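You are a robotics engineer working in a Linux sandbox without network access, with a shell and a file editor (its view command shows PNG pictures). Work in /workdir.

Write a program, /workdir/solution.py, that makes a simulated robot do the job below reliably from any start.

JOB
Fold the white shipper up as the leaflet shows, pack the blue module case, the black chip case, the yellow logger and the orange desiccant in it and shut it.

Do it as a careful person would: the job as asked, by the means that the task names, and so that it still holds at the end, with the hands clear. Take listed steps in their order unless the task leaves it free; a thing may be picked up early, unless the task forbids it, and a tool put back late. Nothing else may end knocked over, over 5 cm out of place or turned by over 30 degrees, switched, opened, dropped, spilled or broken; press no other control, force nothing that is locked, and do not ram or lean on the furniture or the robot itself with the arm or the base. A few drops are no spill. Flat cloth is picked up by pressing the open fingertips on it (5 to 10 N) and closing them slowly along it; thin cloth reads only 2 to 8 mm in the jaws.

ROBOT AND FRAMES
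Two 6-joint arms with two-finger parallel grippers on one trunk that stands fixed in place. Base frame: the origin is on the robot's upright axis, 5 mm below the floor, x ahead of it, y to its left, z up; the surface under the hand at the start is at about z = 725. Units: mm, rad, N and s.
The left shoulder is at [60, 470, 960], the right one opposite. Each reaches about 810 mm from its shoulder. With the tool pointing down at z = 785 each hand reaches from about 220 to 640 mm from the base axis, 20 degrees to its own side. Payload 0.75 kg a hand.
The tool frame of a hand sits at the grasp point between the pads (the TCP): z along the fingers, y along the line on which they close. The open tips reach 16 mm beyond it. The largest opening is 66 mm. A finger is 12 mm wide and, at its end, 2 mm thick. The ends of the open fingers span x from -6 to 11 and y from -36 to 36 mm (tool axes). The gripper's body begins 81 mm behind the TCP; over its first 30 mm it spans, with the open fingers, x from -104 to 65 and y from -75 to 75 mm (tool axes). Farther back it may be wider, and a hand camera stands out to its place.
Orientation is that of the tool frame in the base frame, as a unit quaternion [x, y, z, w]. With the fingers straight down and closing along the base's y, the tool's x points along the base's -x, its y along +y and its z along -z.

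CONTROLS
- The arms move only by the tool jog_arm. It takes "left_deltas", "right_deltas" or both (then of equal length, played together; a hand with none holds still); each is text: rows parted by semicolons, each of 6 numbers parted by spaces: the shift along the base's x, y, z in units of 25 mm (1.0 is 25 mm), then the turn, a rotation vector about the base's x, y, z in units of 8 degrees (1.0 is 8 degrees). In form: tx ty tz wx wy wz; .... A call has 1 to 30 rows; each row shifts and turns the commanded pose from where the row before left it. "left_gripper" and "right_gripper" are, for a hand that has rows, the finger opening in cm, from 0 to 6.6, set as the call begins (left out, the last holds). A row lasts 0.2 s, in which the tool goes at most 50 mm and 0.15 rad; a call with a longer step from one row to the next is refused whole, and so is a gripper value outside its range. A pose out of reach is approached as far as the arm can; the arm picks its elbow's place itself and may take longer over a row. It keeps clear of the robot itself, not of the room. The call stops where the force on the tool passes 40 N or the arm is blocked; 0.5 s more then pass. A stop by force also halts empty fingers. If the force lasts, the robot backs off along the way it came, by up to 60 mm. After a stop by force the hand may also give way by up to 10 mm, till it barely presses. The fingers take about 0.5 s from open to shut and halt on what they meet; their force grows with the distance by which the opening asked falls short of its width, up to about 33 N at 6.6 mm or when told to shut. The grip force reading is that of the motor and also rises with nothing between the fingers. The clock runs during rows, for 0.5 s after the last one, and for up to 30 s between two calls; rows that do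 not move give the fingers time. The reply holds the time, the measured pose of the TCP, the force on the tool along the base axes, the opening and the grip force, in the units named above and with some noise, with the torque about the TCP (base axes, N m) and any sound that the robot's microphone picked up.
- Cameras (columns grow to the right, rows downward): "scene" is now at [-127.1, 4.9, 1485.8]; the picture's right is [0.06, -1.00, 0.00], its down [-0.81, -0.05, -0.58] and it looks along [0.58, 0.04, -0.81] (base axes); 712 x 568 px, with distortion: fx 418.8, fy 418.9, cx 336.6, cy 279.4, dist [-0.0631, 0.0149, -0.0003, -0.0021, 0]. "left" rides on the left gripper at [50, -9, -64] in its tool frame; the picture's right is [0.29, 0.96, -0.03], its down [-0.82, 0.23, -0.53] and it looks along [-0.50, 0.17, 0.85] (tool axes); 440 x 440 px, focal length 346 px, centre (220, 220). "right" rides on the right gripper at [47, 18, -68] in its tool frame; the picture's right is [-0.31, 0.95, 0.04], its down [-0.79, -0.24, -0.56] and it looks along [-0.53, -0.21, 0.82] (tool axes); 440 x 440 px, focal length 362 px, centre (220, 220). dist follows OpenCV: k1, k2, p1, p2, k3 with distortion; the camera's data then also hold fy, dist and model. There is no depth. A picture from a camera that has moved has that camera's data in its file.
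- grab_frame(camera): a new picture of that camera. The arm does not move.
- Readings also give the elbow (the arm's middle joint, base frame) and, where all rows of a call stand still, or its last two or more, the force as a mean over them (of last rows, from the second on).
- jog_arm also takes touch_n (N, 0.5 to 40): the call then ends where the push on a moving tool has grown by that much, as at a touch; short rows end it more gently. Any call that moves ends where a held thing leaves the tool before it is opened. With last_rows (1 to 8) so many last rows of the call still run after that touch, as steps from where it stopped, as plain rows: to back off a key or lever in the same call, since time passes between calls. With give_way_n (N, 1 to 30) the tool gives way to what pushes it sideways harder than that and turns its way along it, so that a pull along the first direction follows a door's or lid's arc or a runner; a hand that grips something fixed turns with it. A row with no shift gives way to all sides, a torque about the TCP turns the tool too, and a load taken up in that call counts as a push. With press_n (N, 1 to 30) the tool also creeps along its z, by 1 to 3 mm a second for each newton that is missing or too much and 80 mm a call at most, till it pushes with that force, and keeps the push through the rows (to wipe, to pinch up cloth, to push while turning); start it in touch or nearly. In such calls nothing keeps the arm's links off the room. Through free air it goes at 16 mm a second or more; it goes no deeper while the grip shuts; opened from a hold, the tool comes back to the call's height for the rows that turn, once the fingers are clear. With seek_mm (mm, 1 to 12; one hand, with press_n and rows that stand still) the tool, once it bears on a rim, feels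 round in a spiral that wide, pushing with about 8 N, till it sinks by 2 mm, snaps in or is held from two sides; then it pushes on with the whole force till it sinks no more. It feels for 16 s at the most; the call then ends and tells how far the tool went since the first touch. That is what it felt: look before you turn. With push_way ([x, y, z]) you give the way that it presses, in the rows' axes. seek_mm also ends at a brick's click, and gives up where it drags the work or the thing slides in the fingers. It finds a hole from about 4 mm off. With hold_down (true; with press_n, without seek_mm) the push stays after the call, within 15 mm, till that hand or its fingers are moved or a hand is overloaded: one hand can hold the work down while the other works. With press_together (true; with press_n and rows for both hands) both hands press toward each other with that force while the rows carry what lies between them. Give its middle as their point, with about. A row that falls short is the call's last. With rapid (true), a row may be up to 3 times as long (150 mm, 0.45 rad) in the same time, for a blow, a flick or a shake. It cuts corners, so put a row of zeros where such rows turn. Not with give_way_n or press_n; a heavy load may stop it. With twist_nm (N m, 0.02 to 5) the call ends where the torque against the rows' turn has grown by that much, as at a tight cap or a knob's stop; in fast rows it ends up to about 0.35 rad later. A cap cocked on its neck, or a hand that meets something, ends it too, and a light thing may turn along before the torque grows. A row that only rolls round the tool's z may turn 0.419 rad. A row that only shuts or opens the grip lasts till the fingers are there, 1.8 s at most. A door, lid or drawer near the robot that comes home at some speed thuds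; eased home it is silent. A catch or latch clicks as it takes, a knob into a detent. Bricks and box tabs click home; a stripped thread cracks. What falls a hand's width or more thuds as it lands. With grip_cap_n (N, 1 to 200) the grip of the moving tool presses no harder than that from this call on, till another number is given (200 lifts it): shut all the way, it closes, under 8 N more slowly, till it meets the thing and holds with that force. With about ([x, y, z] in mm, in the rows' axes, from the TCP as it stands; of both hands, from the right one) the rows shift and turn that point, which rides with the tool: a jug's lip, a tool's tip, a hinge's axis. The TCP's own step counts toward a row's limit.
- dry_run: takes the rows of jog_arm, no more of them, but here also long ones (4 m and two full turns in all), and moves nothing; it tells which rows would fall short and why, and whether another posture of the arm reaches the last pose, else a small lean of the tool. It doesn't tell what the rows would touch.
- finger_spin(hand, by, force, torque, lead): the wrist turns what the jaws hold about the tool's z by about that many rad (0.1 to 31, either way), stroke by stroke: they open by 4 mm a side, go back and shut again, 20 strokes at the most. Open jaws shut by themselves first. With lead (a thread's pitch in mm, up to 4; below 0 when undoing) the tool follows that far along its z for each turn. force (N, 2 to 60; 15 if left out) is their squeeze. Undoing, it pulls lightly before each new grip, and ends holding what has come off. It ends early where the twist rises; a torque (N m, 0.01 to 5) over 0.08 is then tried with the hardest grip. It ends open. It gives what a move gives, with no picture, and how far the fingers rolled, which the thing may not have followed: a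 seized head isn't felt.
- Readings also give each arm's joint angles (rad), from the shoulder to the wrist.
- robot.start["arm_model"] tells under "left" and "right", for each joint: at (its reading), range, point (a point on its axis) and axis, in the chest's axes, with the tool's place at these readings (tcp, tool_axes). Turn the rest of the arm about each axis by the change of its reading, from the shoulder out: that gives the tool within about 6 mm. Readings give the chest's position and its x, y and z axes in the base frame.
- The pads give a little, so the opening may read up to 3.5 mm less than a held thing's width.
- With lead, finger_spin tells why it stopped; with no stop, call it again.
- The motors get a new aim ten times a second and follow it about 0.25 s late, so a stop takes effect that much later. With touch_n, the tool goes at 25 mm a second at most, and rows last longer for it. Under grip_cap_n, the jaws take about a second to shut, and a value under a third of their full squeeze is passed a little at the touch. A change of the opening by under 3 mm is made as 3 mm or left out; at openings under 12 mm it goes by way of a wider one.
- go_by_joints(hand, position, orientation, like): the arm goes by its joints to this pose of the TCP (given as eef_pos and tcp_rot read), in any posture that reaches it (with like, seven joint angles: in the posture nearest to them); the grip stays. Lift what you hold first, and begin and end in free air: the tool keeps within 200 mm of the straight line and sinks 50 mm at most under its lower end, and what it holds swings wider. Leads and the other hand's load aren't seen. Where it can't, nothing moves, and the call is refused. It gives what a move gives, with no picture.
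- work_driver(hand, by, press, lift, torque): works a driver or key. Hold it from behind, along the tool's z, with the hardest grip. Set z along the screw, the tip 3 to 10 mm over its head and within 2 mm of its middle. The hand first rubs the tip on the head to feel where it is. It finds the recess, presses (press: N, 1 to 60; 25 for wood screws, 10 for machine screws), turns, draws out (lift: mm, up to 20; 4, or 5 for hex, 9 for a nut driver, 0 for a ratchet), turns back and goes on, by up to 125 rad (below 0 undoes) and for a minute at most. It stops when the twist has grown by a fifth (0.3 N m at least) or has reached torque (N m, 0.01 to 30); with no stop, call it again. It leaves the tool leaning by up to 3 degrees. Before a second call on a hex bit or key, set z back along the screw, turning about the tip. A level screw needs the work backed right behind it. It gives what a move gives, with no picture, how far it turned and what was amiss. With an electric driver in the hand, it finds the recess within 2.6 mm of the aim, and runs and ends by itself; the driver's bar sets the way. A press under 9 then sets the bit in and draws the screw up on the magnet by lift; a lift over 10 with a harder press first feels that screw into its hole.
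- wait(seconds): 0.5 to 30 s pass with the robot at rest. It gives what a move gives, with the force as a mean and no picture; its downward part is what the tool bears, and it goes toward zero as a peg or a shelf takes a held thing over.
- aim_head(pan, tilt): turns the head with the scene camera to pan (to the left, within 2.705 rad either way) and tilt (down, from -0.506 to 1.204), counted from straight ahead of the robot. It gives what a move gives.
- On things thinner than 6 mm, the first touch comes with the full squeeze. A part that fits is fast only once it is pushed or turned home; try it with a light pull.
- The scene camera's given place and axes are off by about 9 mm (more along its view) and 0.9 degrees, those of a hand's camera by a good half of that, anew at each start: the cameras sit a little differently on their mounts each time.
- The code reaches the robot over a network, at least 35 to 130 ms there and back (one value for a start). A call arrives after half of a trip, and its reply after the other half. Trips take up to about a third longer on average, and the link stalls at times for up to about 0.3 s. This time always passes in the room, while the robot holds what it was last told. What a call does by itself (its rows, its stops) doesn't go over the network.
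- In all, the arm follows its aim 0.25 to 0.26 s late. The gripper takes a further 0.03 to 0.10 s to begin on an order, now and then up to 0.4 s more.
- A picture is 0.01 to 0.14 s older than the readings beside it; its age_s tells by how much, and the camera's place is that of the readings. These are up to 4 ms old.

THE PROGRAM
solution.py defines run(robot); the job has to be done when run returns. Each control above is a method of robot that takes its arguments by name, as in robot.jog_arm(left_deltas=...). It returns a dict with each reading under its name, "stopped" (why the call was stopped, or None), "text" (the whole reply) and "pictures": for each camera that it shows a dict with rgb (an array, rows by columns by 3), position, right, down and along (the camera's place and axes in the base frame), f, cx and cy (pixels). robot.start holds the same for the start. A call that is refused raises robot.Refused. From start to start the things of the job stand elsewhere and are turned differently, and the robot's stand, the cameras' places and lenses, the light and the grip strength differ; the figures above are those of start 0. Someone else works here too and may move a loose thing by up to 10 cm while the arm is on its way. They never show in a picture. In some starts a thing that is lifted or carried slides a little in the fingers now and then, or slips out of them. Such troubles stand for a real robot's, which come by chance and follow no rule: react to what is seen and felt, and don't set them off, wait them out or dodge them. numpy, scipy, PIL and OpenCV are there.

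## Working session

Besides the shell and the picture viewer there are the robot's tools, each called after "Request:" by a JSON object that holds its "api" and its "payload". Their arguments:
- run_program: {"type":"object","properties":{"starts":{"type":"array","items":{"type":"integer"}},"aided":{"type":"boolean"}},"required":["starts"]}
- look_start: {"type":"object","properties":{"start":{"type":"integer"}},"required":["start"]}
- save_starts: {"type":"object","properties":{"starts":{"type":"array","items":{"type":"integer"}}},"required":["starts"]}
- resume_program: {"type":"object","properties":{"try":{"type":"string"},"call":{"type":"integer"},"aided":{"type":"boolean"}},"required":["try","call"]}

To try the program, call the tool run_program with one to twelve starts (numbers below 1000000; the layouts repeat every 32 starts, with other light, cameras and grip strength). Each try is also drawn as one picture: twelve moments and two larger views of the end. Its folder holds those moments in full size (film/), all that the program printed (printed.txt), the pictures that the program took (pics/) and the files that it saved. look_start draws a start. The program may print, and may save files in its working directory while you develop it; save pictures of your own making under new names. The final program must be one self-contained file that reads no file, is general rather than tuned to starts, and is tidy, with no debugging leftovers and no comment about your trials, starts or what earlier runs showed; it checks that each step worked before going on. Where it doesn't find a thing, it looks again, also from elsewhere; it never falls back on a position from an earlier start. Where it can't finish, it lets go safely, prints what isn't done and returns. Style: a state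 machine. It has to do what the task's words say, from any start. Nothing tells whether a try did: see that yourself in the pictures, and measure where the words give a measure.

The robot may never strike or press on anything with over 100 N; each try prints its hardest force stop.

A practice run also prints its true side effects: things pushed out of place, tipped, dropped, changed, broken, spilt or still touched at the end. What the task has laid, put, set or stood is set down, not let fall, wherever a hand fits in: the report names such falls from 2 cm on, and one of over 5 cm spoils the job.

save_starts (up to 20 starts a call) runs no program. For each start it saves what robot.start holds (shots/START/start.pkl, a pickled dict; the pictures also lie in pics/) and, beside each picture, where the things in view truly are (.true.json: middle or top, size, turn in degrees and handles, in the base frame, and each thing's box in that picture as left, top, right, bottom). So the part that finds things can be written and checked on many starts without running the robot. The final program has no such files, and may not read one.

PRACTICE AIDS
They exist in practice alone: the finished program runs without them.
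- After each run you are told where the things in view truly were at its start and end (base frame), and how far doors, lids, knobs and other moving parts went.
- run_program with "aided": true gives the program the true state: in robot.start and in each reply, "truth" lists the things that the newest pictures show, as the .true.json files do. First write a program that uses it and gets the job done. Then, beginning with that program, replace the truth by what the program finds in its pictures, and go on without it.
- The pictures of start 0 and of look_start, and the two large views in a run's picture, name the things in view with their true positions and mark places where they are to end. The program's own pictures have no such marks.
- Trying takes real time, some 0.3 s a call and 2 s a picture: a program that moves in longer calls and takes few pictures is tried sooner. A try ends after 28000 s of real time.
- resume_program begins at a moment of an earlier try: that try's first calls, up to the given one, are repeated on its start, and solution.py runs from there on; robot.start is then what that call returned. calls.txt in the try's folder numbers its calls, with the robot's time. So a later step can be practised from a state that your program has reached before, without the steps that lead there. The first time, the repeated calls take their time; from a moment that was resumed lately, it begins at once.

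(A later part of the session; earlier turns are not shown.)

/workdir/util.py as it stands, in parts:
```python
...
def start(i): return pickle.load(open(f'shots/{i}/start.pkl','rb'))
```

View /workdir/v/a.png

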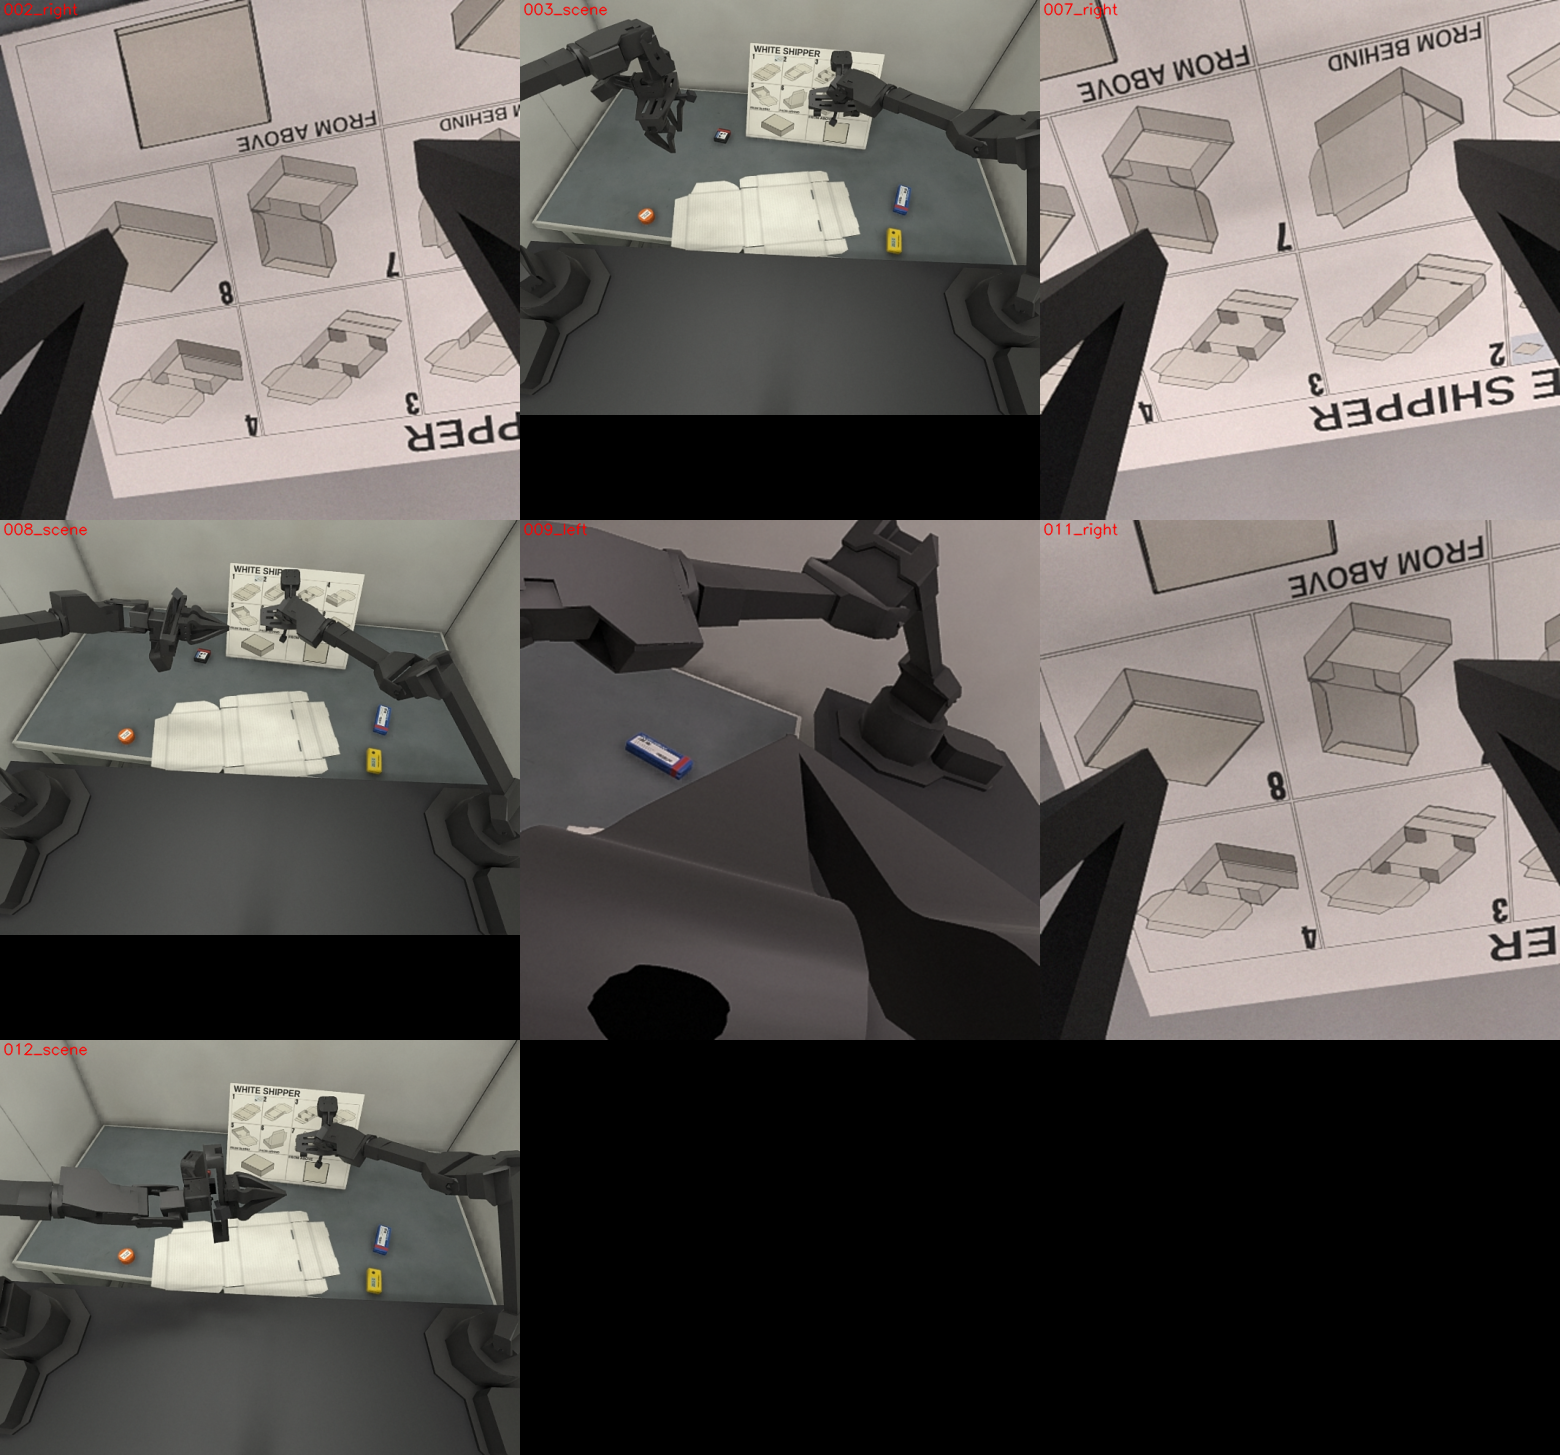

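```bash
cd /workdir; cat > kin.py <<'E'
import numpy as np
from scipy.spatial.transform import Rotation as Rot
SHOULDER={'left':np.array([60.,470,960]),'right':np.array([60.,-470,960])}
SIGN={'left':-1.,'right':1.}
L1,A1,L2,L3=305.85,0.1959,300.,199.7
LO=np.array([-3.054,-1.815,0.035,-3.054,-1.832,-3.054]);HI=np.array([3.054,1.2217,3.106,3.054,2.199,3.054])
def rx(a): c,s=np.cos(a),np.sin(a); return np.array([[1,0,0],[0,c,-s],[0,s,c]])
def ry(a): c,s=np.cos(a),np.sin(a); return np.array([[c,0,s],[0,1,0],[-s,0,c]])
def rz(a): c,s=np.cos(a),np.sin(a); return np.array([[c,-s,0],[s,c,0],[0,0,1]])
def unit(v): v=np.asarray(v,float); return v/np.linalg.norm(v)
def pose(R,p):
    T=np.eye(4);T[:3,:3]=R;T[:3,3]=p;return T
def inv(T): return pose(T[:3,:3].T,-T[:3,:3].T@T[:3,3])
def app(T,p): return np.asarray(p,float)@T[:3,:3].T+T[:3,3]
def rv(w): return Rot.from_rotvec(w).as_matrix()
def vr(R): return Rot.from_matrix(R).as_rotvec()
def fk(h,q):
    s=SIGN[h];R0=rz(s*q[0])
    w=SHOULDER[h]+R0@(ry(q[1]+A1)[:,2]*L1+ry(q[1]+q[2])[:,2]*L2)
    R=R0@ry(q[1]+q[2])@rz(s*q[3])@ry(q[4])@rz(s*q[5])
    return pose(R,w+L3*R[:,2])
def ik(h,T,near=None):
    s=SIGN[h];d=T[:3,3]-L3*T[:3,2]-SHOULDER[h]
    D=np.linalg.norm(d)
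    c=(D*D-L1*L1-L2*L2)/(2*L1*L2)
    if c>1: return None
    b=np.arccos(c);a0=np.arctan2(d[1],d[0])
    q1=np.arctan2(np.hypot(d[0],d[1]),d[2])-np.arctan2(L2*np.sin(b),L1+L2*c)-A1
    q2=b+A1
    M=(rz(a0)@ry(q1+q2)).T@T[:3,:3]
    sols=[]
    for f in (1,-1):
        sols.append(np.array([s*a0,q1,q2,s*np.arctan2(f*M[1,2],f*M[0,2]),f*np.arccos(np.clip(M[2,2],-1,1)),s*np.arctan2(f*M[2,1],-f*M[2,0])]))
    if near is None: return sols[0]
    return min(sols,key=lambda q:np.abs(q-near).sum())
def ok(h,T,m=0.03):
    q=ik(h,T); return q is not None and (q>LO+m).all() and (q<HI-m).all()
def frame(z,x):
    z=unit(z);x=unit(np.asarray(x,float)-z*np.dot(x,z));return np.c_[x,np.cross(z,x),z]
def qof(r,h): return np.delete(np.array(r[h+'_joint angles'],float),2)
def Tof(r,h): return pose(Rot.from_quat(r[h+'_tcp_rot']).as_matrix(),r[h+'_eef_pos'])
def camT(p): return pose(Rot.from_matrix(np.c_[p['right'],p['down'],p['along']]).as_matrix(),p['position'])
def interp(A,B,t): return pose(rv(t*vr(B[:3,:3]@A[:3,:3].T))@A[:3,:3],A[:3,3]*(1-t)+t*B[:3,3])
D=np.radians
E
cat > dev0.py <<'E'
from kin import *
import pickle
class Rig:
    def __init__(s,robot):
        s.robot=robot;s.r=robot.start;s.cmd={h:Tof(s.r,h) for h in SIGN};s.log=[]
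    def go(s,step=40,**to):
        kw={k:to.pop(k) for k in list(to) if k not in SIGN}
        n=1
        for h,T in to.items():
            n=max(n,np.linalg.norm(T[:3,3]-s.cmd[h][:3,3])/step,np.linalg.norm(vr(T[:3,:3]@s.cmd[h][:3,:3].T))/.13)
        n=int(np.ceil(n)); ts=list(np.arange(1,n+1)/n)
        ts=ts[:-1]+[1-.5/n,1-.15/n,1,1]
        P={h:[interp(s.cmd[h],T,t) for t in ts] for h,T in to.items()}
        for i in range(0,len(ts),30):
            a={}
            for h in P:
                rows=[]
                for T in P[h][i:i+30]:
                    rows.append(' '.join('%.5f'%v for v in np.r_[(T[:3,3]-s.cmd[h][:3,3])/25,np.degrees(vr(T[:3,:3]@s.cmd[h][:3,:3].T))/8]));s.cmd[h]=T
                a[h+'_deltas']='; '.join(rows)
            s.r=s.robot.jog_arm(**a,**kw)
            s.log.append(dict(kind='move',path={h:P[h][i:i+30] for h in P},r={k:v for k,v in s.r.items() if k!='truth'}))
            if s.r['stopped'] or 'short' in s.r['text']: print('STOP',s.r['stopped'],[l for l in s.r['text'].split('\n') if 'short' in l])
        return s.r
    def pic(s,c,tag=''):
        g=s.robot.grab_frame(camera=c);s.log.append(dict(kind='pic',cam=c,tag=tag,pic=g['pictures'][c],truth=g.get('truth'),r={k:v for k,v in s.r.items() if k not in('truth','pictures')}));return g
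    def save(s): pickle.dump(s.log,open('log.pkl','wb'))
E
cat > solution.py <<'E'
import sys; sys.path.insert(0,'/workdir')
from dev0 import *
def run(robot):
    g=Rig(robot)
    t=[t for t in robot.start['truth'] if t['name']=='white shipper'][0]
    B=pose(rz(D(t['yaw'])),t['centre'])
    park={h:pose(frame([0,0,-1],[-1,0,0]),[330,-SIGN[h]*520,1000]) for h in SIGN}
    g.go(**park);g.pic('scene')
    rng=np.random.default_rng(1)
    for h in SIGN:
        C=inv(Tof(robot.start,h))@camT(robot.start['pictures'][h])
        k=0
        while k<14:
            tgt=app(B,[rng.uniform(-60,60),rng.uniform(-100,220),0])
            d=tgt-SHOULDER[h];az=np.arctan2(d[1],d[0])
            R=rz(az+rng.uniform(-.9,.9))@ry(np.pi-rng.uniform(-.3,.8))@rz(rng.uniform(-2.2,2.2))
            al=R@C[:3,:3]@unit([0,-.2,1])
            if al[2]>-.55: continue
            pc=tgt-al*rng.uniform(260,400)
            T=pose(R,pc-R@C[:3,3])
            if T[2,3]<820 or T[0,3]<270 or (T[:3,3]-200*T[:3,2])[0]<240 or not all(ok(h,interp(g.cmd[h],T,u),.1) and ik(h,interp(g.cmd[h],T,u))[4]>.4 for u in np.linspace(0,1,30)): continue
            g.go(**{h:T});g.pic(h);k+=1
        g.go(**{h:interp(g.cmd[h],park[h],0)@pose(rz(-SIGN[h]*ik(h,g.cmd[h])[5]),[0,0,0])})
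        g.go(**{h:park[h]})
    # look at the left gripper
    C=inv(Tof(robot.start,'right'))@camT(robot.start['pictures']['right'])
    Rl=frame([0,0,-1],[0,1,0])
    Tl=pose(Rl,[380,120,860])
    Tc=pose(frame([0,1,0],[-1,0,0]),[380,-130,930])
    g.go(left=Tl,right=Tc@inv(C),left_gripper=6.6)
    for a,w in ((0,6.6),(0,0),(90,0),(180,0),(180,6.6)):
        T=Tl@pose(rz(-D(a)*.93),[0,0,0]) if a==180 else Tl@pose(rz(-D(a)),[0,0,0])
        g.go(left=T,left_gripper=w);g.go(left=T);g.pic('right','grip')
    g.save()
E
```

```text
(no output)
```

Request:
{"api": "run_program", "payload": {"starts": [7], "aided": true}}

```text
start 7: the program ran to its end; ended at 130 s after 78 calls; force stops 0; side effects: none; picture: runs/005_start7/film.png
truly, at the start (base frame, mm): white shipper middle [443.0, -56.0, 717.0], turned 11.0 degrees; blue module case middle [545.0, -388.0, 723.0], turned -109.0 degrees; white shipper inside top [443.0, -55.0, 718.0], turned 11.0 degrees; black chip case middle [335.0, 446.0, 724.0], turned 71.0 degrees; yellow logger middle [459.0, -474.0, 724.0], turned 98.0 degrees; orange desiccant middle [458.0, 402.0, 724.0], turned -28.0 degrees; white shipper left front ear middle [340.0, -190.0, 717.0], turned to -0.0 degrees (shut 90.0, open 0.0); white shipper front wall middle [463.0, -166.0, 717.0], turned to -0.0 degrees (shut 90.0, open 0.0); white shipper wall top middle [469.0, -193.0, 717.0], turned to -0.0 degrees (shut 90.0, open 0.0); white shipper inner wall middle [474.0, -220.0, 717.0], turned to -0.0 degrees (shut 90.0, open 0.0); white shipper left side middle [319.0, -80.0, 717.0], turned to 0.0 degrees (shut 90.0, open 0.0); white shipper lid middle [403.0, 157.0, 717.0], turned to 0.0 degrees (shut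 90.0, open 0.0); white shipper lid flap middle [384.0, 257.0, 717.0], turned to 0.0 degrees (shut 90.0, open 0.0); white shipper left lid wing middle [288.0, 139.0, 717.0], turned to 0.0 degrees (shut 90.0, open 0.0); white shipper back wall middle [422.0, 53.0, 717.0], turned to -0.0 degrees (shut 90.0, open 0.0); white shipper right lid wing middle [516.0, 182.0, 717.0], turned to 0.0 degrees (shut 90.0, open 0.0)
truly, at the end (base frame, mm): white shipper middle [443.0, -56.0, 717.0], turned 11.0 degrees; blue module case middle [545.0, -388.0, 723.0], turned -109.0 degrees; white shipper inside top [443.0, -55.0, 718.0], turned 11.0 degrees; black chip case middle [335.0, 446.0, 724.0], turned 71.0 degrees; yellow logger middle [459.0, -474.0, 724.0], turned 98.0 degrees; orange desiccant middle [458.0, 402.0, 724.0], turned -28.0 degrees; white shipper lid middle [403.0, 157.0, 717.0], turned to 0.0 degrees (shut 90.0, open 0.0); white shipper back wall middle [422.0, 53.0, 717.0], turned to -0.0 degrees (shut 90.0, open 0.0); white shipper left lid wing middle [288.0, 139.0, 717.0], turned to 0.0 degrees (shut 90.0, open 0.0); white shipper left back ear middle [299.0, 29.0, 717.0], turned to 0.0 degrees (shut 90.0, open 0.0); white shipper lid flap middle [384.0, 257.0, 717.0], turned to 0.0 degrees (shut 90.0, open 0.0); white shipper right lid wing middle [516.0, 182.0, 717.0], turned to 0.0 degrees (shut 90.0, open 0.0); white shipper left side middle [319.0, -80.0, 717.0], turned to 0.0 degrees (shut 90.0, open 0.0); white shipper right back ear middle [546.0, 76.0, 717.0], turned to 0.0 degrees (shut 90.0, open 0.0); white shipper front wall middle [463.0, -166.0, 717.0], turned to -0.0 degrees (shut 90.0, open 0.0); white shipper left front ear middle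 [340.0, -190.0, 717.0], turned to -0.0 degrees (shut 90.0, open 0.0)
truly, parts that move: white shipper left front ear turns from 90 (shut) to 0 (open) degrees: -0 at the start, -0 to -0 on the way, -0 at the end; white shipper front wall turns from 90 (shut) to 0 (open) degrees: -0 at the start, -0 to -0 on the way, -0 at the end; white shipper wall top turns from 90 (shut) to 0 (open) degrees: -0 at the start, -0 to -0 on the way, -0 at the end; white shipper inner wall turns from 90 (shut) to 0 (open) degrees: -0 at the start, -0 to -0 on the way, -0 at the end; white shipper left side turns from 90 (shut) to 0 (open) degrees: 0 at the start, 0 to 0 on the way, 0 at the end; white shipper lid turns from 90 (shut) to 0 (open) degrees: 0 at the start, 0 to 0 on the way, 0 at the end; white shipper lid flap turns from 90 (shut) to 0 (open) degrees: 0 at the start, 0 to 0 on the way, 0 at the end; white shipper left lid wing turns from 90 (shut) to 0 (open) degrees: 0 at the start, 0 to 0 on the way, 0 at the end
```

```bash
cd /workdir; python3 -c "
from kin import *; import pickle,cv2
L=pickle.load(open('runs/005_start7/log.pkl','rb'))
P=[l for l in L if l['kind']=='pic']
B=pose(rz(D(10.7)),[443,-56,718])
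ims=[]
for l in P[1:29]:
    p=l['pic'];T=inv(camT(p))@B;a=p['rgb'][...,::-1].copy()
    for poly in ([[-101.5,-86.5],[101.5,-86.5],[101.5,86.5],[-101.5,86.5]],[[-97,135.7],[97,135.7],[97,298.5],[-97,298.5]]):
        X=app(T,np.c_[poly,np.zeros(4)]);u=X[:,:2]/X[:,2:]*p['f']+220
        cv2.polylines(a,[u.round().astype(np.int32)],True,(0,0,255),1)
    ims.append(cv2.resize(a,(260,260),interpolation=cv2.INTER_AREA))
cv2.imwrite('v/a.png',np.vstack([np.hstack(ims[i:i+6]) for i in (0,6,14,20)]))
G=[l['pic']['rgb'][...,::-1] for l in P[29:]]
cv2.imwrite('v/b.png',(255*(np.vstack([np.hstack(G[:3]),np.hstack(G[3:]+G[:1])])/255)**.6).astype(np.uint8))
"
```

```text
(no output)
```

View /workdir/v/a.png

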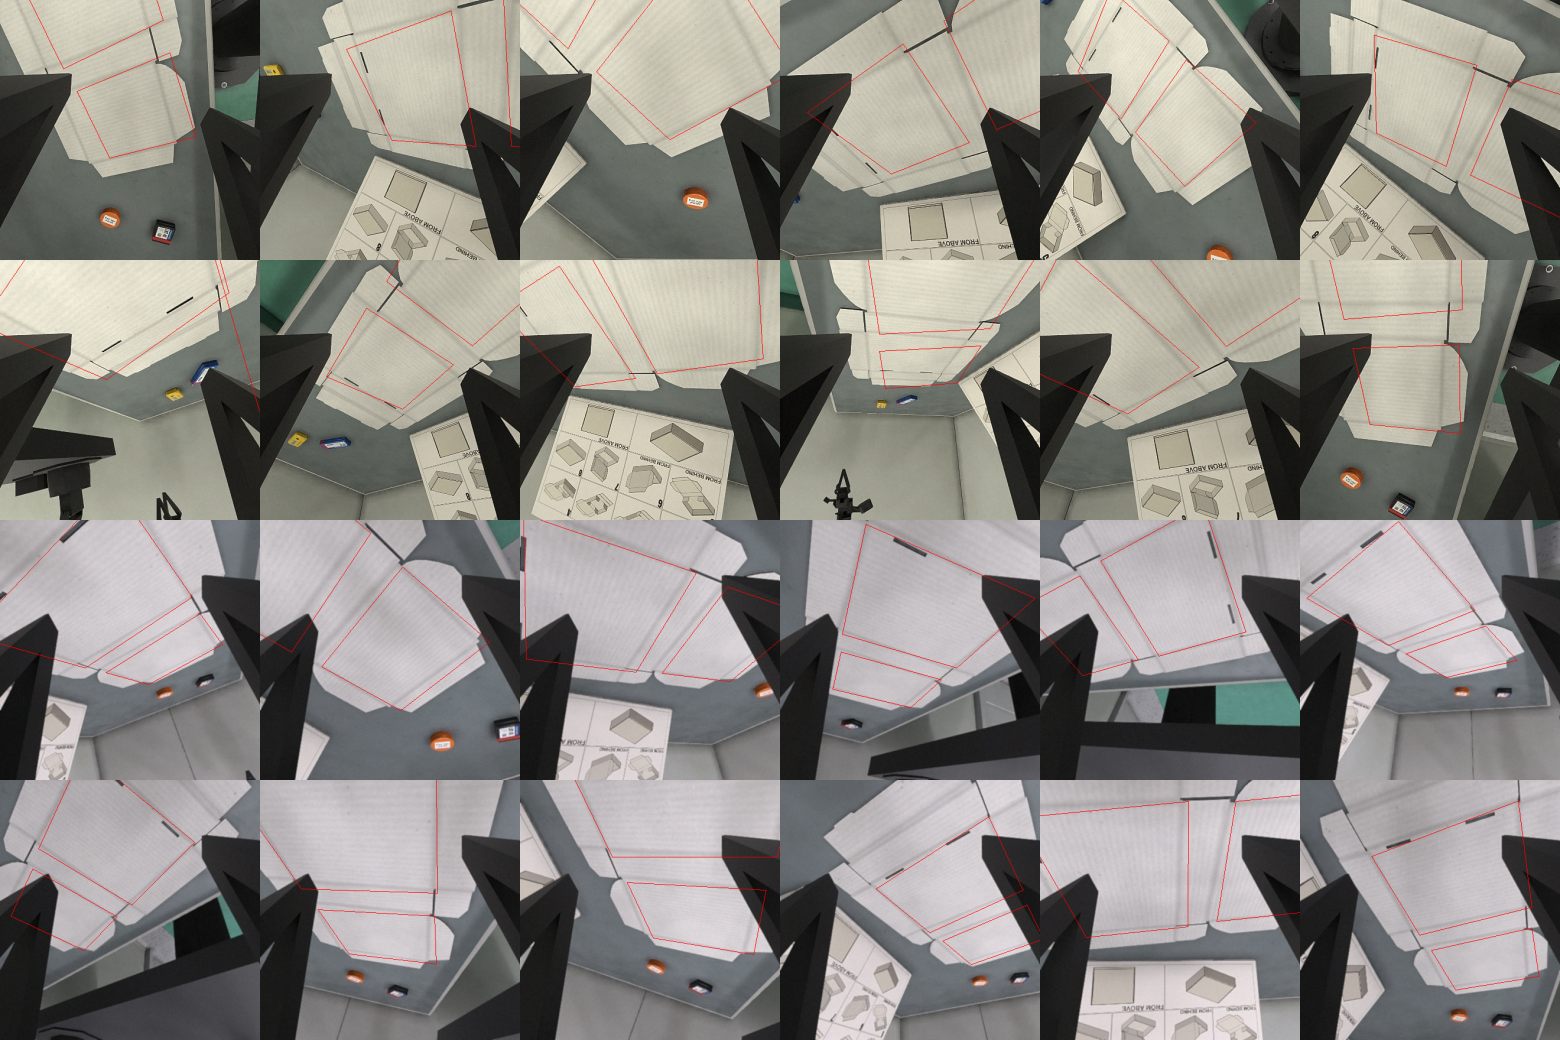

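View /workdir/v/b.png

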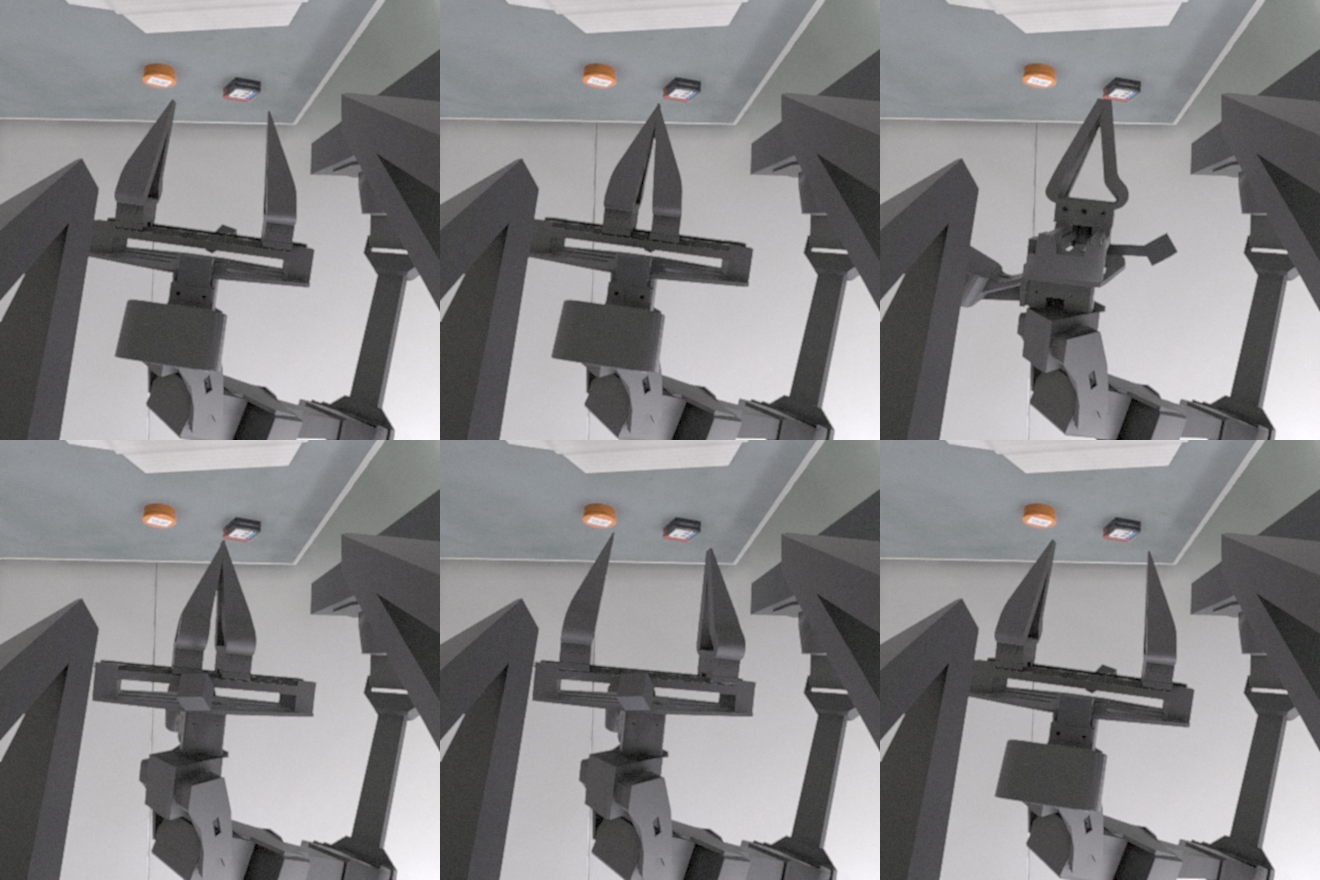

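```bash
cd /workdir; cat > vis0.py <<'E'
from kin import *
import cv2
from scipy.ndimage import map_coordinates
from scipy.optimize import least_squares
def proj(p,T,X):
    """T: camera pose"""
    c=app(inv(T),X);z=np.maximum(c[...,2],1.);x,y=c[...,0]/z,c[...,1]/z
    if 'dist' in p:
        k1,k2,p1,p2,k3=p['dist'];r2=np.minimum(x*x+y*y,4);k=1+k1*r2+k2*r2*r2+k3*r2**3
        x,y=x*k+2*p1*x*y+p2*(r2+2*x*x),y*k+p1*(r2+2*y*y)+2*p2*x*y
    return np.stack([x*p['f']+p['cx'],y*p.get('fy',p['f'])+p['cy']],-1)
def rect(p,T,xr,yr,s):
    X,Y=np.meshgrid(np.arange(xr[0],xr[1],1/s),np.arange(yr[1],yr[0],-1/s))
    u=proj(p,T,np.stack([X,Y,0*X],-1)).astype(np.float32)
    return cv2.remap(p['rgb'],u[...,0],u[...,1],cv2.INTER_CUBIC)
def grid(a,xr,yr,s,st=10):
    a=a.copy();b=a.copy()
    for x in range(int(np.ceil(xr[0]/st)*st),xr[1],st):
        u=int((x-xr[0])*s);cv2.line(b,(u,0),(u,a.shape[0]),(255,0,0) if x%50 else (0,0,255),1)
        if x%50==0: cv2.putText(a,str(x),(u+2,12),0,.45,(0,255,255),1)
    for y in range(int(np.ceil(yr[0]/st)*st),yr[1],st):
        v=int((yr[1]-y)*s);cv2.line(b,(0,v),(a.shape[1],v),(255,0,0) if y%50 else (0,0,255),1)
        if y%50==0: cv2.putText(a,str(y),(2,v-2),0,.45,(0,255,255),1)
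    return cv2.addWeighted(a,.8,b,.2,0)
E
python3 -c "
from vis0 import *; import pickle
L=pickle.load(open('runs/005_start7/log.pkl','rb'))
P=[l for l in L if l['kind']=='pic']
B=pose(rz(D(10.7)),[443,-56,718])
p=P[0]['pic']
xr,yr=(-180,180),(-230,370)
a=grid(rect(p,inv(B)@camT(p),xr,yr,2.2)[...,::-1],xr,yr,2.2)
cv2.imwrite('v/a.png',a)
"
```

```text
(no output)
```

View /workdir/v/a.png

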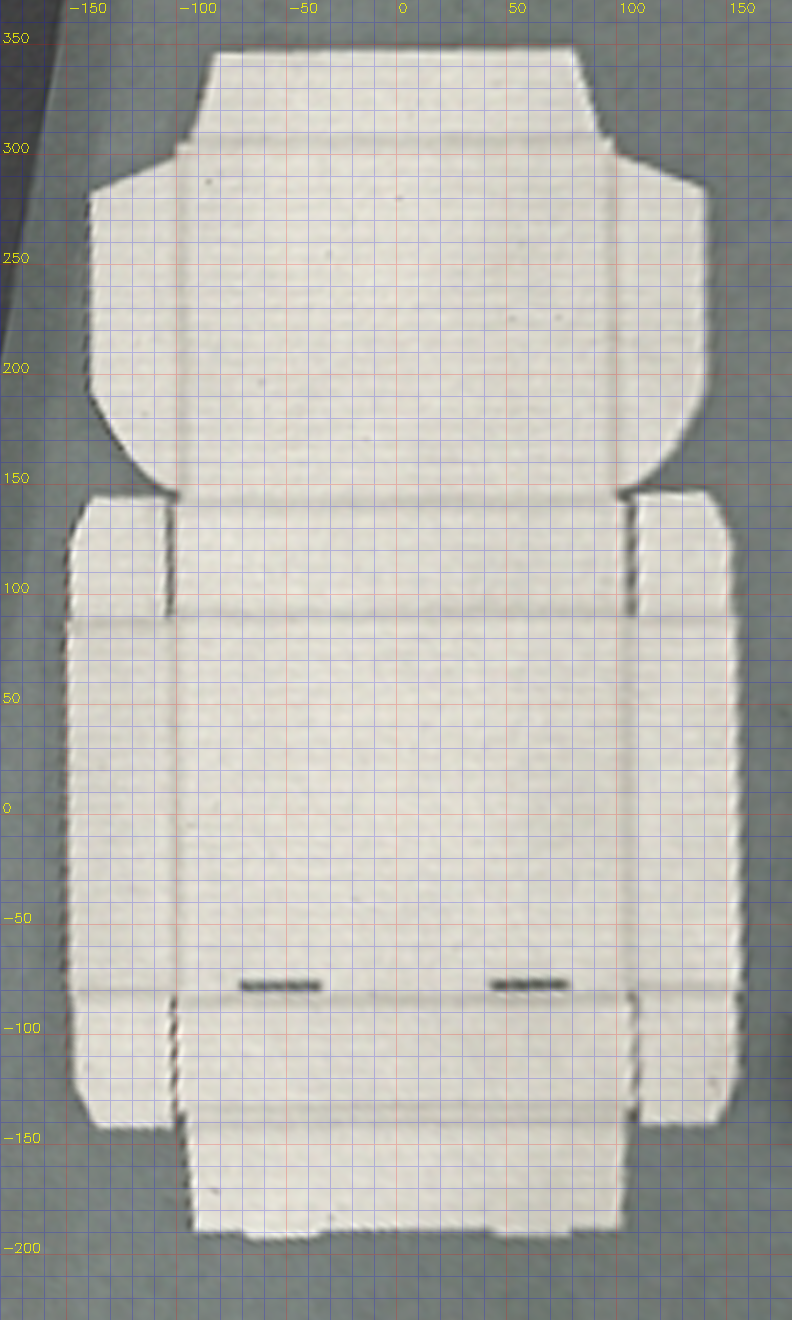

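```bash
cd /workdir; cat >> vis0.py <<'E'
HALF=np.array([(0,-190.5),(39,-190.5),(40,-193.5),(72,-193.5),(73,-190.5),(96.5,-190.5),(99.5,-142.5),(104.5,-142),(140,-142),(148,-125),(150.3,-83),(150.3,83),(148,121),(139,138.5),(105,138.5),(108,144),(122,157),(133,175),(138,188),(138,276),(97,293),(97,298.5),(92,298.5),(81,339),(0,339)])
def outline(half=HALF,ds=5,ref=HALF):
    P=[];N=[]
    for sx in (1,-1):
        for a,b,a0,b0 in zip(half[:-1],half[1:],ref[:-1],ref[1:]):
            L=np.linalg.norm(b0-a0)
            if L<10: continue
            n=int(L/ds);t=unit(b-a)
            for u in (np.arange(n)+.5)/n:
                P.append(np.r_[(a+u*(b-a))*[sx,1],0]);N.append([t[1]*sx,-t[0],0])
    return np.array(P),np.array(N)
def gray(p):
    if 'g' not in p: p['g']=cv2.GaussianBlur(p['rgb'].astype(np.float32).min(2),(0,0),.7)
    return p['g']
def samp(g,u): return map_coordinates(g,[u[...,1],u[...,0]],order=1,mode='nearest')
def imnorm(p,T,P,N):
    u=proj(p,T,P);t=proj(p,T,P+np.cross([0,0,1],N))-u;n=np.c_[t[:,1],-t[:,0]];n/=np.linalg.norm(n,axis=1)[:,None]+1e-9
    n*=np.sign(((proj(p,T,P+N)-u)*n).sum(1))[:,None];return u,n
def inside(p,u,mask=None,m=3):
    H,W=p['rgb'].shape[:2];k=(u[...,0]>m)&(u[...,0]<W-1-m)&(u[...,1]>m)&(u[...,1]<H-1-m)
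    if mask is not None: k&=~mask[u[...,1].clip(0,H-1).astype(int),u[...,0].clip(0,W-1).astype(int)]
    return k
def match(p,u,n,reach,mask=None):
    s=np.arange(-reach-1,reach+1.01,.25);pts=u[:,None]+s[None,:,None]*n[:,None]
    v=samp(gray(p),pts);d=(v[:,:-8]-v[:,8:])*inside(p,pts[:,4:-4],mask);s=s[4:-4]
    k=(d*(1-.3*(s/reach)**2*(reach>4))).argmax(1);i=np.arange(len(u));st=d[i,k]
    return u+s[k][:,None]*n,(st>14)&(k>0)&(k<len(s)-1)
def dT(x): return pose(rv(x[3:6]),x[:3])
def coarse(p,T,P,N,mask):
    g=cv2.GaussianBlur(gray(p),(0,0),2.5);gy,gx=np.gradient(g);best=(-1,None)
    for a in np.arange(-.13,.131,.01):
      for b in np.arange(-.13,.131,.01):
        for c in (-.06,-.03,0,.03,.06):
            T2=T@dT(np.array([0,0,0,a,b,c]));u,n=imnorm(p,T2,P[::3],N[::3]);k=inside(p,u,mask);ui=u[k].round().astype(int)
            sc=np.clip(-(gx[ui[:,1],ui[:,0]]*n[k,0]+gy[ui[:,1],ui[:,0]]*n[k,1]),-3,10).sum()
            if sc>best[0]: best=(sc,T2)
    return best[1]
def fitcam(p,T0,P,N,mask,T=None,sig=(15,.06),reaches=(10,6,3,2)):
    x=np.zeros(6)
    if T is not None: E=inv(T0)@T;x=np.r_[E[:3,3],vr(E[:3,:3])]
    for reach in reaches:
        u,n=imnorm(p,T0@dT(x),P,N);m,k=match(p,u,n,reach,mask);k&=app(inv(T0@dT(x)),P)[:,2]>20
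        f=lambda x:np.r_[((proj(p,T0@dT(x),P[k])-m[k])*n[k]).sum(1),x[:3]/sig[0],x[3:]/sig[1]]
        r=least_squares(f,x,loss='cauchy',f_scale=max(.7,reach/4),x_scale=[1,1,1,.003,.003,.003]);x=r.x
    return T0@dT(x),x,k,m,n,np.median(np.abs(r.fun[:-6]))
E
cat > c1.py <<'E'
from vis0 import *; import pickle,sys
L=pickle.load(open(sys.argv[1]+'/log.pkl','rb'))
Ps=[l for l in L if l['kind']=='pic' and l['tag']=='']
d={t['name']:t for t in Ps[0]['truth']};l=np.array(d['white shipper lid flap']['handles'][0])-d['white shipper inner wall']['handles'][0]
B=pose(rz(np.arctan2(-l[0],l[1])),np.array(d['white shipper']['centre'])+[0,0,1.5])
P,N=outline()
masks={h:cv2.dilate((np.percentile([gray(l['pic']) for l in Ps if l['cam']==h],80,axis=0)<75).astype(np.uint8),np.ones((11,11)))>0 for h in SIGN};masks['scene']=None
for l in Ps:
    p=l['pic'];T0=inv(B)@camT(p);l['mask']=masks[l['cam']]
    T,x,k,m,n,e=fitcam(p,T0,P,N,l['mask'],coarse(p,T0,P,N,l['mask']));l['T']=T;l['T0']=T0
    print(l['cam'],x[:3].round(1),np.degrees(x[3:]).round(2),k.sum(),e.round(2))
pickle.dump((B,Ps),open(sys.argv[1]+'/fit.pkl','wb'))
E
python3 c1.py runs/005_start7
```

```text
scene [ 3.9  1.9 10.6] [0.03 0.09 0.54] 302 0.24
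left [-7.6 13.7  0.8] [ 3.62  6.45 -1.94] 141 0.24
left [14.6 22.  -4.1] [ 1.28  0.19 -8.22] 119 0.22
left [ 3.6 14.   6.1] [ 3.76  5.22 -3.88] 72 0.23
left [ 6.8  9.2 -1.8] [ 4.17  0.14 -6.58] 120 0.22
left [-9.7 16.  -4.5] [ 3.57  2.3  -6.81] 187 0.23
left [-1.1 17.2  0.9] [ 2.97  3.   -6.42] 166 0.24
left [ -2.7  -3.3 -15.6] [-5.59  5.1  -4.05] 90 0.23
left [ 3.9  3.2 -3.4] [ 1.49 -1.39 -7.01] 149 0.22
left [  1.6 -12.  -32.1] [-2.58  0.52 -5.72] 71 0.26
left [ 4.2  5.1 -2.7] [-3.72  4.63 -6.13] 189 0.25
left [  2.7  60.1 -55.5] [  9.07  -0.96 -10.81] 80 0.26
left [-12.2  11.9   5.7] [ 0.58  7.8  -1.91] 109 0.24
left [ 0.7  2.8 -4.1] [-1.02 -2.03 -6.96] 164 0.24
left [-1.8  0.2 -3.6] [-6.15  0.39 -4.73] 200 0.25
right [-4.   1.1  0.2] [-0.64  1.88 -2.47] 120 0.24
right [-3.8  1.3  0.2] [-0.7   2.95 -2.01] 100 0.2
right [-3.5  1.1  0.1] [-0.71  2.75 -1.77] 105 0.25
right [-2.9  1.2  0.7] [-0.07  1.65 -2.68] 135 0.23
right [-17.7  -3.6  -0.8] [-0.36  3.57 -2.27] 106 0.24
right [-2.9  1.3  0.9] [-0.86  2.23 -2.11] 181 0.24
right [-0.   1.5  0.7] [-0.02  1.35 -2.73] 146 0.2
right [-3.3  2.2  0.4] [-0.68  1.99 -2.39] 128 0.24
right [-2.2  2.4  0.1] [-0.77  2.11 -2.14] 123 0.23
right [-4.3  0.8  0.9] [-0.73  2.08 -2.4 ] 173 0.23
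right [-1.8 -2.4  2.5] [-0.81  2.88 -1.58] 76 0.24
right [-5.4  0.6  3.8] [-0.91  2.39 -2.44] 173 0.24
right [-4.   1.2  0.1] [-0.51  1.81 -2.49] 224 0.22
right [-4.1  1.1 -0.2] [-0.79  2.82 -1.72] 99 0.2
```

```bash
cd /workdir; cat >> kin.py <<'E'
def chain(h,q):
    """joint points and axes, tool pose"""
    s=SIGN[h];R0=rz(s*q[0]);S=SHOULDER[h]
    e=S+R0@ry(q[1]+A1)[:,2]*L1;R2=R0@ry(q[1]+q[2]);w=e+R2[:,2]*L2;R3=R2@rz(s*q[3]);R=R3@ry(q[4])@rz(s*q[5])
    return np.array([S,S,e,w,w,w]),np.array([[0,0,s],R0[:,1],R0[:,1],s*R2[:,2],R3[:,1],s*R[:,2]]),pose(R,w+L3*R[:,2])
def grav(h,q):
    P,A,T=chain(h,q);S,e,w=P[1],P[2],P[3]
    ms=[(1,.79,S+.7*(e-S)),(2,.32,e+.35*(w-e)),(3,.41,e+.84*(w-e)),(4,.115,app(T,[0,0,-153])),(5,.115,app(T,[0,0,-110])),(5,.42,app(T,[-34,0,-105])),(5,.17,app(T,[0,0,-50]))]
    return np.array([sum(m*9.81e-3*np.cross(c-P[j],[0,0,-1])@A[j] for k,m,c in ms if k>=j) for j in range(6)])
E
cat > c2.py <<'E'
from vis0 import *; import pickle,sys
np.set_printoptions(precision=2,suppress=True,linewidth=150)
B,Ps=pickle.load(open(sys.argv[1]+'/fit.pkl','rb'))
P,N=outline()
for h in SIGN:
    V=[l for l in Ps if l['cam']==h]
    for l in V:
        Tr=Tof(l['r'],h);l['C']=inv(Tr)@camT(l['pic'])
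    C=pose(Rot.from_matrix([l['C'][:3,:3] for l in V]).mean().as_matrix(),np.mean([l['C'][:3,3] for l in V],0))
    print(h,'C',C[:3,3],np.std([l['C'][:3,3] for l in V],0))
    for l in V:
        l['q']=ik(h,camT(l['pic'])@inv(C),qof(l['r'],h));l['g']=grav(h,l['q'])
    print('q vs read',np.abs([l['q']-qof(l['r'],h) for l in V]).max(0)*1e3)
    for name,use in (('off',[1,1,0,0,1]),('off+grav',[1,1,1,0,1]),('all',[1,1,1,1,1])):
        sig=np.r_[[.05]*6,[3]*3,[.006]*3,[0,.003,.003,.02,.02,.02],[0,0,0,.01,.01,.01],[.4]*3,[0,0,.002]]*np.repeat(use,6)
        def cam(x,l):
            x=x*sig;return dT(x[24:30])@inv(B)@fk(h,l['q']+x[:6]+x[12:18]*l['g']+x[18:24]*np.tanh(l['g']/.03))@C@dT(x[6:12])
        def f0(x):
            r=[]
            for l in V: E=inv(l['T'])@cam(x,l);r+=[E[:3,3]/2,vr(E[:3,:3])/.006]
            return np.r_[np.concatenate(r),x]
        x=least_squares(f0,np.zeros(30),loss='soft_l1').x
        for reach in (8,4,2):
            M=[]
            for l in V:
                u,n=imnorm(l['pic'],cam(x,l),P,N);m,k=match(l['pic'],u,n,reach,l['mask']);M.append((m[k],n[k],P[k]))
            f=lambda x:np.r_[np.concatenate([((proj(l['pic'],cam(x,l),Q)-m)*n).sum(1) for l,(m,n,Q) in zip(V,M)]),x*2]
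            r=least_squares(f,x,loss='soft_l1');x=r.x
        X=x*sig
        print(name,'n',len(r.fun),'med',np.median(np.abs(r.fun)).round(3),'off',np.degrees(X[:6]),'cam',X[6:9],np.degrees(X[9:12]),'\n   comp',np.degrees(X[12:18]),'back',np.degrees(X[18:24]),X[24:27])
    for l in V:
        T,x1,k,m,n,e=fitcam(l['pic'],cam(x,l),P,N,l['mask'],sig=(2,.01),reaches=(4,2));l['T']=T
        tip=lambda Tc:app(Tc@inv(C@dT(X[6:12])),[0,0,16])
        print('  ',l['q'],l['g'][3:],'res',x1[:3],np.degrees(x1[3:]),'tip err',tip(B@T)-app(fk(h,l['q']),[0,0,16]))
pickle.dump((B,Ps),open(sys.argv[1]+'/fit2.pkl','wb'))
E
time python3 c2.py runs/005_start7
```

```text
left C [ 43.88 -16.3  -63.25] [0.16 0.18 0.19]
q vs read [1.44 1.67 2.66 3.65 3.49 5.17]
off n 1899 med 0.262 off [-2.62 -0.31 -0.28  6.76  1.01  0.04] cam [ 0.76  2.91 -0.19] [-0.31  0.11  0.06] 
   comp [ 0.  0.  0.  0. -0. -0.] back [ 0. -0. -0. -0. -0.  0.] [-0.02  1.31 -1.55]
off+grav n 1904 med 0.251 off [-2.62 -1.23  0.66  6.72  0.78  0.12] cam [0.34 2.64 1.09] [-0.26  0.16  0.09] 
   comp [-0.    0.05 -0.09  0.08  0.27 -0.07] back [0. 0. 0. 0. 0. 0.] [ 0.07  0.01 -1.62]
all n 1902 med 0.252 off [-2.62 -1.21  0.65  6.73  1.04  0.13] cam [0.38 2.65 1.05] [-0.26  0.16  0.09] 
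   comp [ 0.    0.05 -0.09  0.11  0.31  0.21] back [-0.    0.   -0.   -0.   -0.26 -0.03] [ 0.06  0.02 -1.6 ]
   [ 0.98  0.21  1.54 -0.02  1.1   2.09] [0.14 0.16 0.04] res [-0.51  0.09  0.51] [0.03 0.07 0.03] tip err [-1.82  3.81  3.31]
   [0.9  0.34 1.73 0.42 0.64 0.17] [-0.11  0.4   0.06] res [ 6.53  0.86 -2.88] [ 0.04 -0.6  -0.2 ] tip err [ 8.29 10.63  8.39]
   [ 0.94  0.31  1.73 -0.26  0.89  1.8 ] [0.26 0.12 0.03] res [0.32 0.31 0.78] [ 0.09 -0.01 -0.09] tip err [-1.29  8.03 -1.12]
   [ 1.1   0.54  1.39 -0.13  1.11  0.51] [ 0.15  0.2  -0.01] res [-0.1   0.18 -0.46] [ 0.02  0.08 -0.08] tip err [-1.26  5.62  2.28]
   [ 0.75 -0.23  2.21  0.53  0.72  0.96] [-0.12  0.33  0.07] res [-0.59  1.95  0.07] [ 0.25  0.1  -0.14] tip err [ 5.53  1.37 10.8 ]
   [1.03 0.28 1.74 0.18 0.69 1.02] [0.03 0.39 0.06] res [ 1.13 -0.27  0.4 ] [-0.03 -0.17  0.02] tip err [5.45 5.69 5.29]
   [ 0.76  0.76  1.18  0.47  0.87 -1.83] [-0.38  0.18 -0.05] res [-2.7  -4.42 -4.83] [-0.78  0.16  0.39] tip err [10.47 10.49 11.03]
   [ 1.03  0.26  1.55 -0.07  1.16  0.03] [ 0.05  0.27 -0.01] res [-0.35 -0.29  0.58] [-0.05  0.03  0.09] tip err [-3.4   3.37  2.23]
   [0.73 0.09 2.09 0.19 0.59 0.12] [-0.04  0.41  0.03] res [-0.    0.14 -0.62] [ 0.03 -0.06 -0.03] tip err [3.51 4.49 5.4 ]
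   [ 0.54 -0.13  2.39  0.69  0.52 -1.61] [-0.28  0.15 -0.03] res [ 0.07 -0.05 -0.68] [-0.04 -0.02 -0.07] tip err [8.7  2.96 8.87]
   [ 0.93  0.49  1.53 -0.19  0.9   0.22] [ 0.12  0.3  -0.02] res [-0.08  0.39  1.37] [ 0.04  0.   -0.07] tip err [1.48 6.63 0.08]
   [ 1.13  0.34  1.55 -0.23  0.99  2.64] [0.22 0.08 0.04] res [-0.28  0.37 -0.18] [0.07 0.01 0.05] tip err [-0.24  7.88  0.01]
   [ 0.84  0.15  1.63  0.02  1.23 -0.38] [-0.07  0.24 -0.  ] res [-0.7  -0.09  0.5 ] [-0.02  0.07  0.08] tip err [-4.59 -0.28  4.54]
   [ 0.54  0.25  1.58  0.13  1.29 -1.37] [-0.22  0.05  0.  ] res [-0.4  -0.62 -0.45] [-0.06  0.03  0.08] tip err [-2.08 -2.18  7.44]
right C [ 48.19  10.21 -67.78] [0.17 0.16 0.12]
q vs read [1.93 3.33 5.63 2.82 5.17 2.6 ]
off n 1920 med 0.249 off [-0.06 -0.08  0.1   0.21 -0.91 -3.04] cam [-1.3   1.32  0.99] [-0.13  0.5   0.17] 
   comp [-0. -0.  0. -0.  0. -0.] back [ 0. -0.  0. -0. -0.  0.] [-2.44 -0.95 -0.03]
off+grav n 1916 med 0.239 off [-0.03  0.07 -0.12  0.23 -0.86 -3.02] cam [-0.85  1.28  0.52] [-0.17  0.46  0.15] 
   comp [-0.   -0.01  0.05  0.13 -0.12 -0.22] back [-0.  0.  0. -0.  0. -0.] [-1.83 -1.05  0.03]
all n 1914 med 0.242 off [-0.03  0.06 -0.11  0.23 -0.86 -3.04] cam [-0.88  1.36  0.45] [-0.17  0.46  0.15] 
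   comp [-0.   -0.01  0.05  0.13 -0.12  0.05] back [ 0.   -0.   -0.   -0.   -0.02 -0.05] [-1.75 -1.08  0.02]
   [ 0.57  0.39  1.86  0.55  0.81 -1.13] [-0.3   0.06  0.02] res [-0.    0.21  0.12] [ 0.02 -0.01  0.02] tip err [ 1.71 -0.51  0.14]
   [ 1.11  1.06  0.33 -0.04  1.84 -0.  ] [ 0.03  0.06 -0.01] res [-0.87 -0.02 -0.66] [ 0.01  0.12 -0.02] tip err [-0.35  0.84  0.16]
   [0.98 0.32 1.79 0.01 0.82 0.17] [0.01 0.3  0.01] res [-0.17  0.02 -0.26] [0.01 0.   0.01] tip err [-0.22  0.88  0.57]
   [ 0.48  0.72  1.11  0.25  1.21 -1.97] [-0.3   0.01 -0.02] res [ 0.18 -0.17  0.68] [-0.02 -0.05 -0.04] tip err [ 0.85  0.48 -0.23]
   [ 0.6   0.83  0.54  0.11  1.58 -2.5 ] [-0.17  0.04 -0.03] res [-0.34  0.5  -0.19] [0.07 0.06 0.06] tip err [0.59 0.98 1.01]
   [ 0.86 -0.05  2.25  0.01  0.56 -0.49] [-0.05  0.41 -0.02] res [-0.08  0.11  0.32] [0.02 0.03 0.01] tip err [0.37 1.04 0.74]
   [ 0.58  0.51  1.08  0.07  1.43 -2.04] [-0.18  0.03 -0.02] res [2.22 0.05 0.36] [ 0.   -0.28 -0.01] tip err [-0.57 -0.46 -0.24]
   [ 0.85  0.32  1.91 -0.05  0.58 -0.95] [-0.08  0.34 -0.04] res [-0.27  0.56 -0.04] [ 0.07  0.04 -0.04] tip err [0.23 1.16 1.27]
   [ 0.91  0.43  1.68 -0.29  0.62 -0.64] [ 0.02  0.39 -0.06] res [-0.17  0.28 -0.17] [0.05 0.04 0.04] tip err [-0.72  1.22  1.13]
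   [ 0.42  0.2   1.76  0.13  1.07 -0.99] [-0.19  0.16 -0.  ] res [-0.42 -0.19  0.26] [-0.01  0.04 -0.01] tip err [ 1.57 -0.02 -0.27]
   [ 1.09  0.53  1.41 -0.08  1.1   0.76] [0.14 0.18 0.  ] res [-0.19  0.03  0.53] [-0.01  0.03 -0.01] tip err [-0.34  1.39 -0.27]
   [ 0.64  0.42  1.42 -0.06  1.25 -0.96] [-0.07  0.13 -0.01] res [-1.55  0.2   2.33] [-0.06  0.22 -0.04] tip err [ 2.03  2.44 -1.67]
   [ 0.32  0.01  2.02  0.3   0.94 -1.29] [-0.28  0.15 -0.01] res [-0.    0.36  0.  ] [ 0.03 -0.02  0.01] tip err [ 1.58 -0.55  0.45]
   [1.   0.37 1.62 0.34 0.76 0.27] [-0.11  0.39  0.05] res [-0.26  0.01 -0.5 ] [-0.03  0.02  0.04] tip err [0.27 0.07 1.15]
real	0m6.373s
user	0m9.942s
sys	0m0.127s
```

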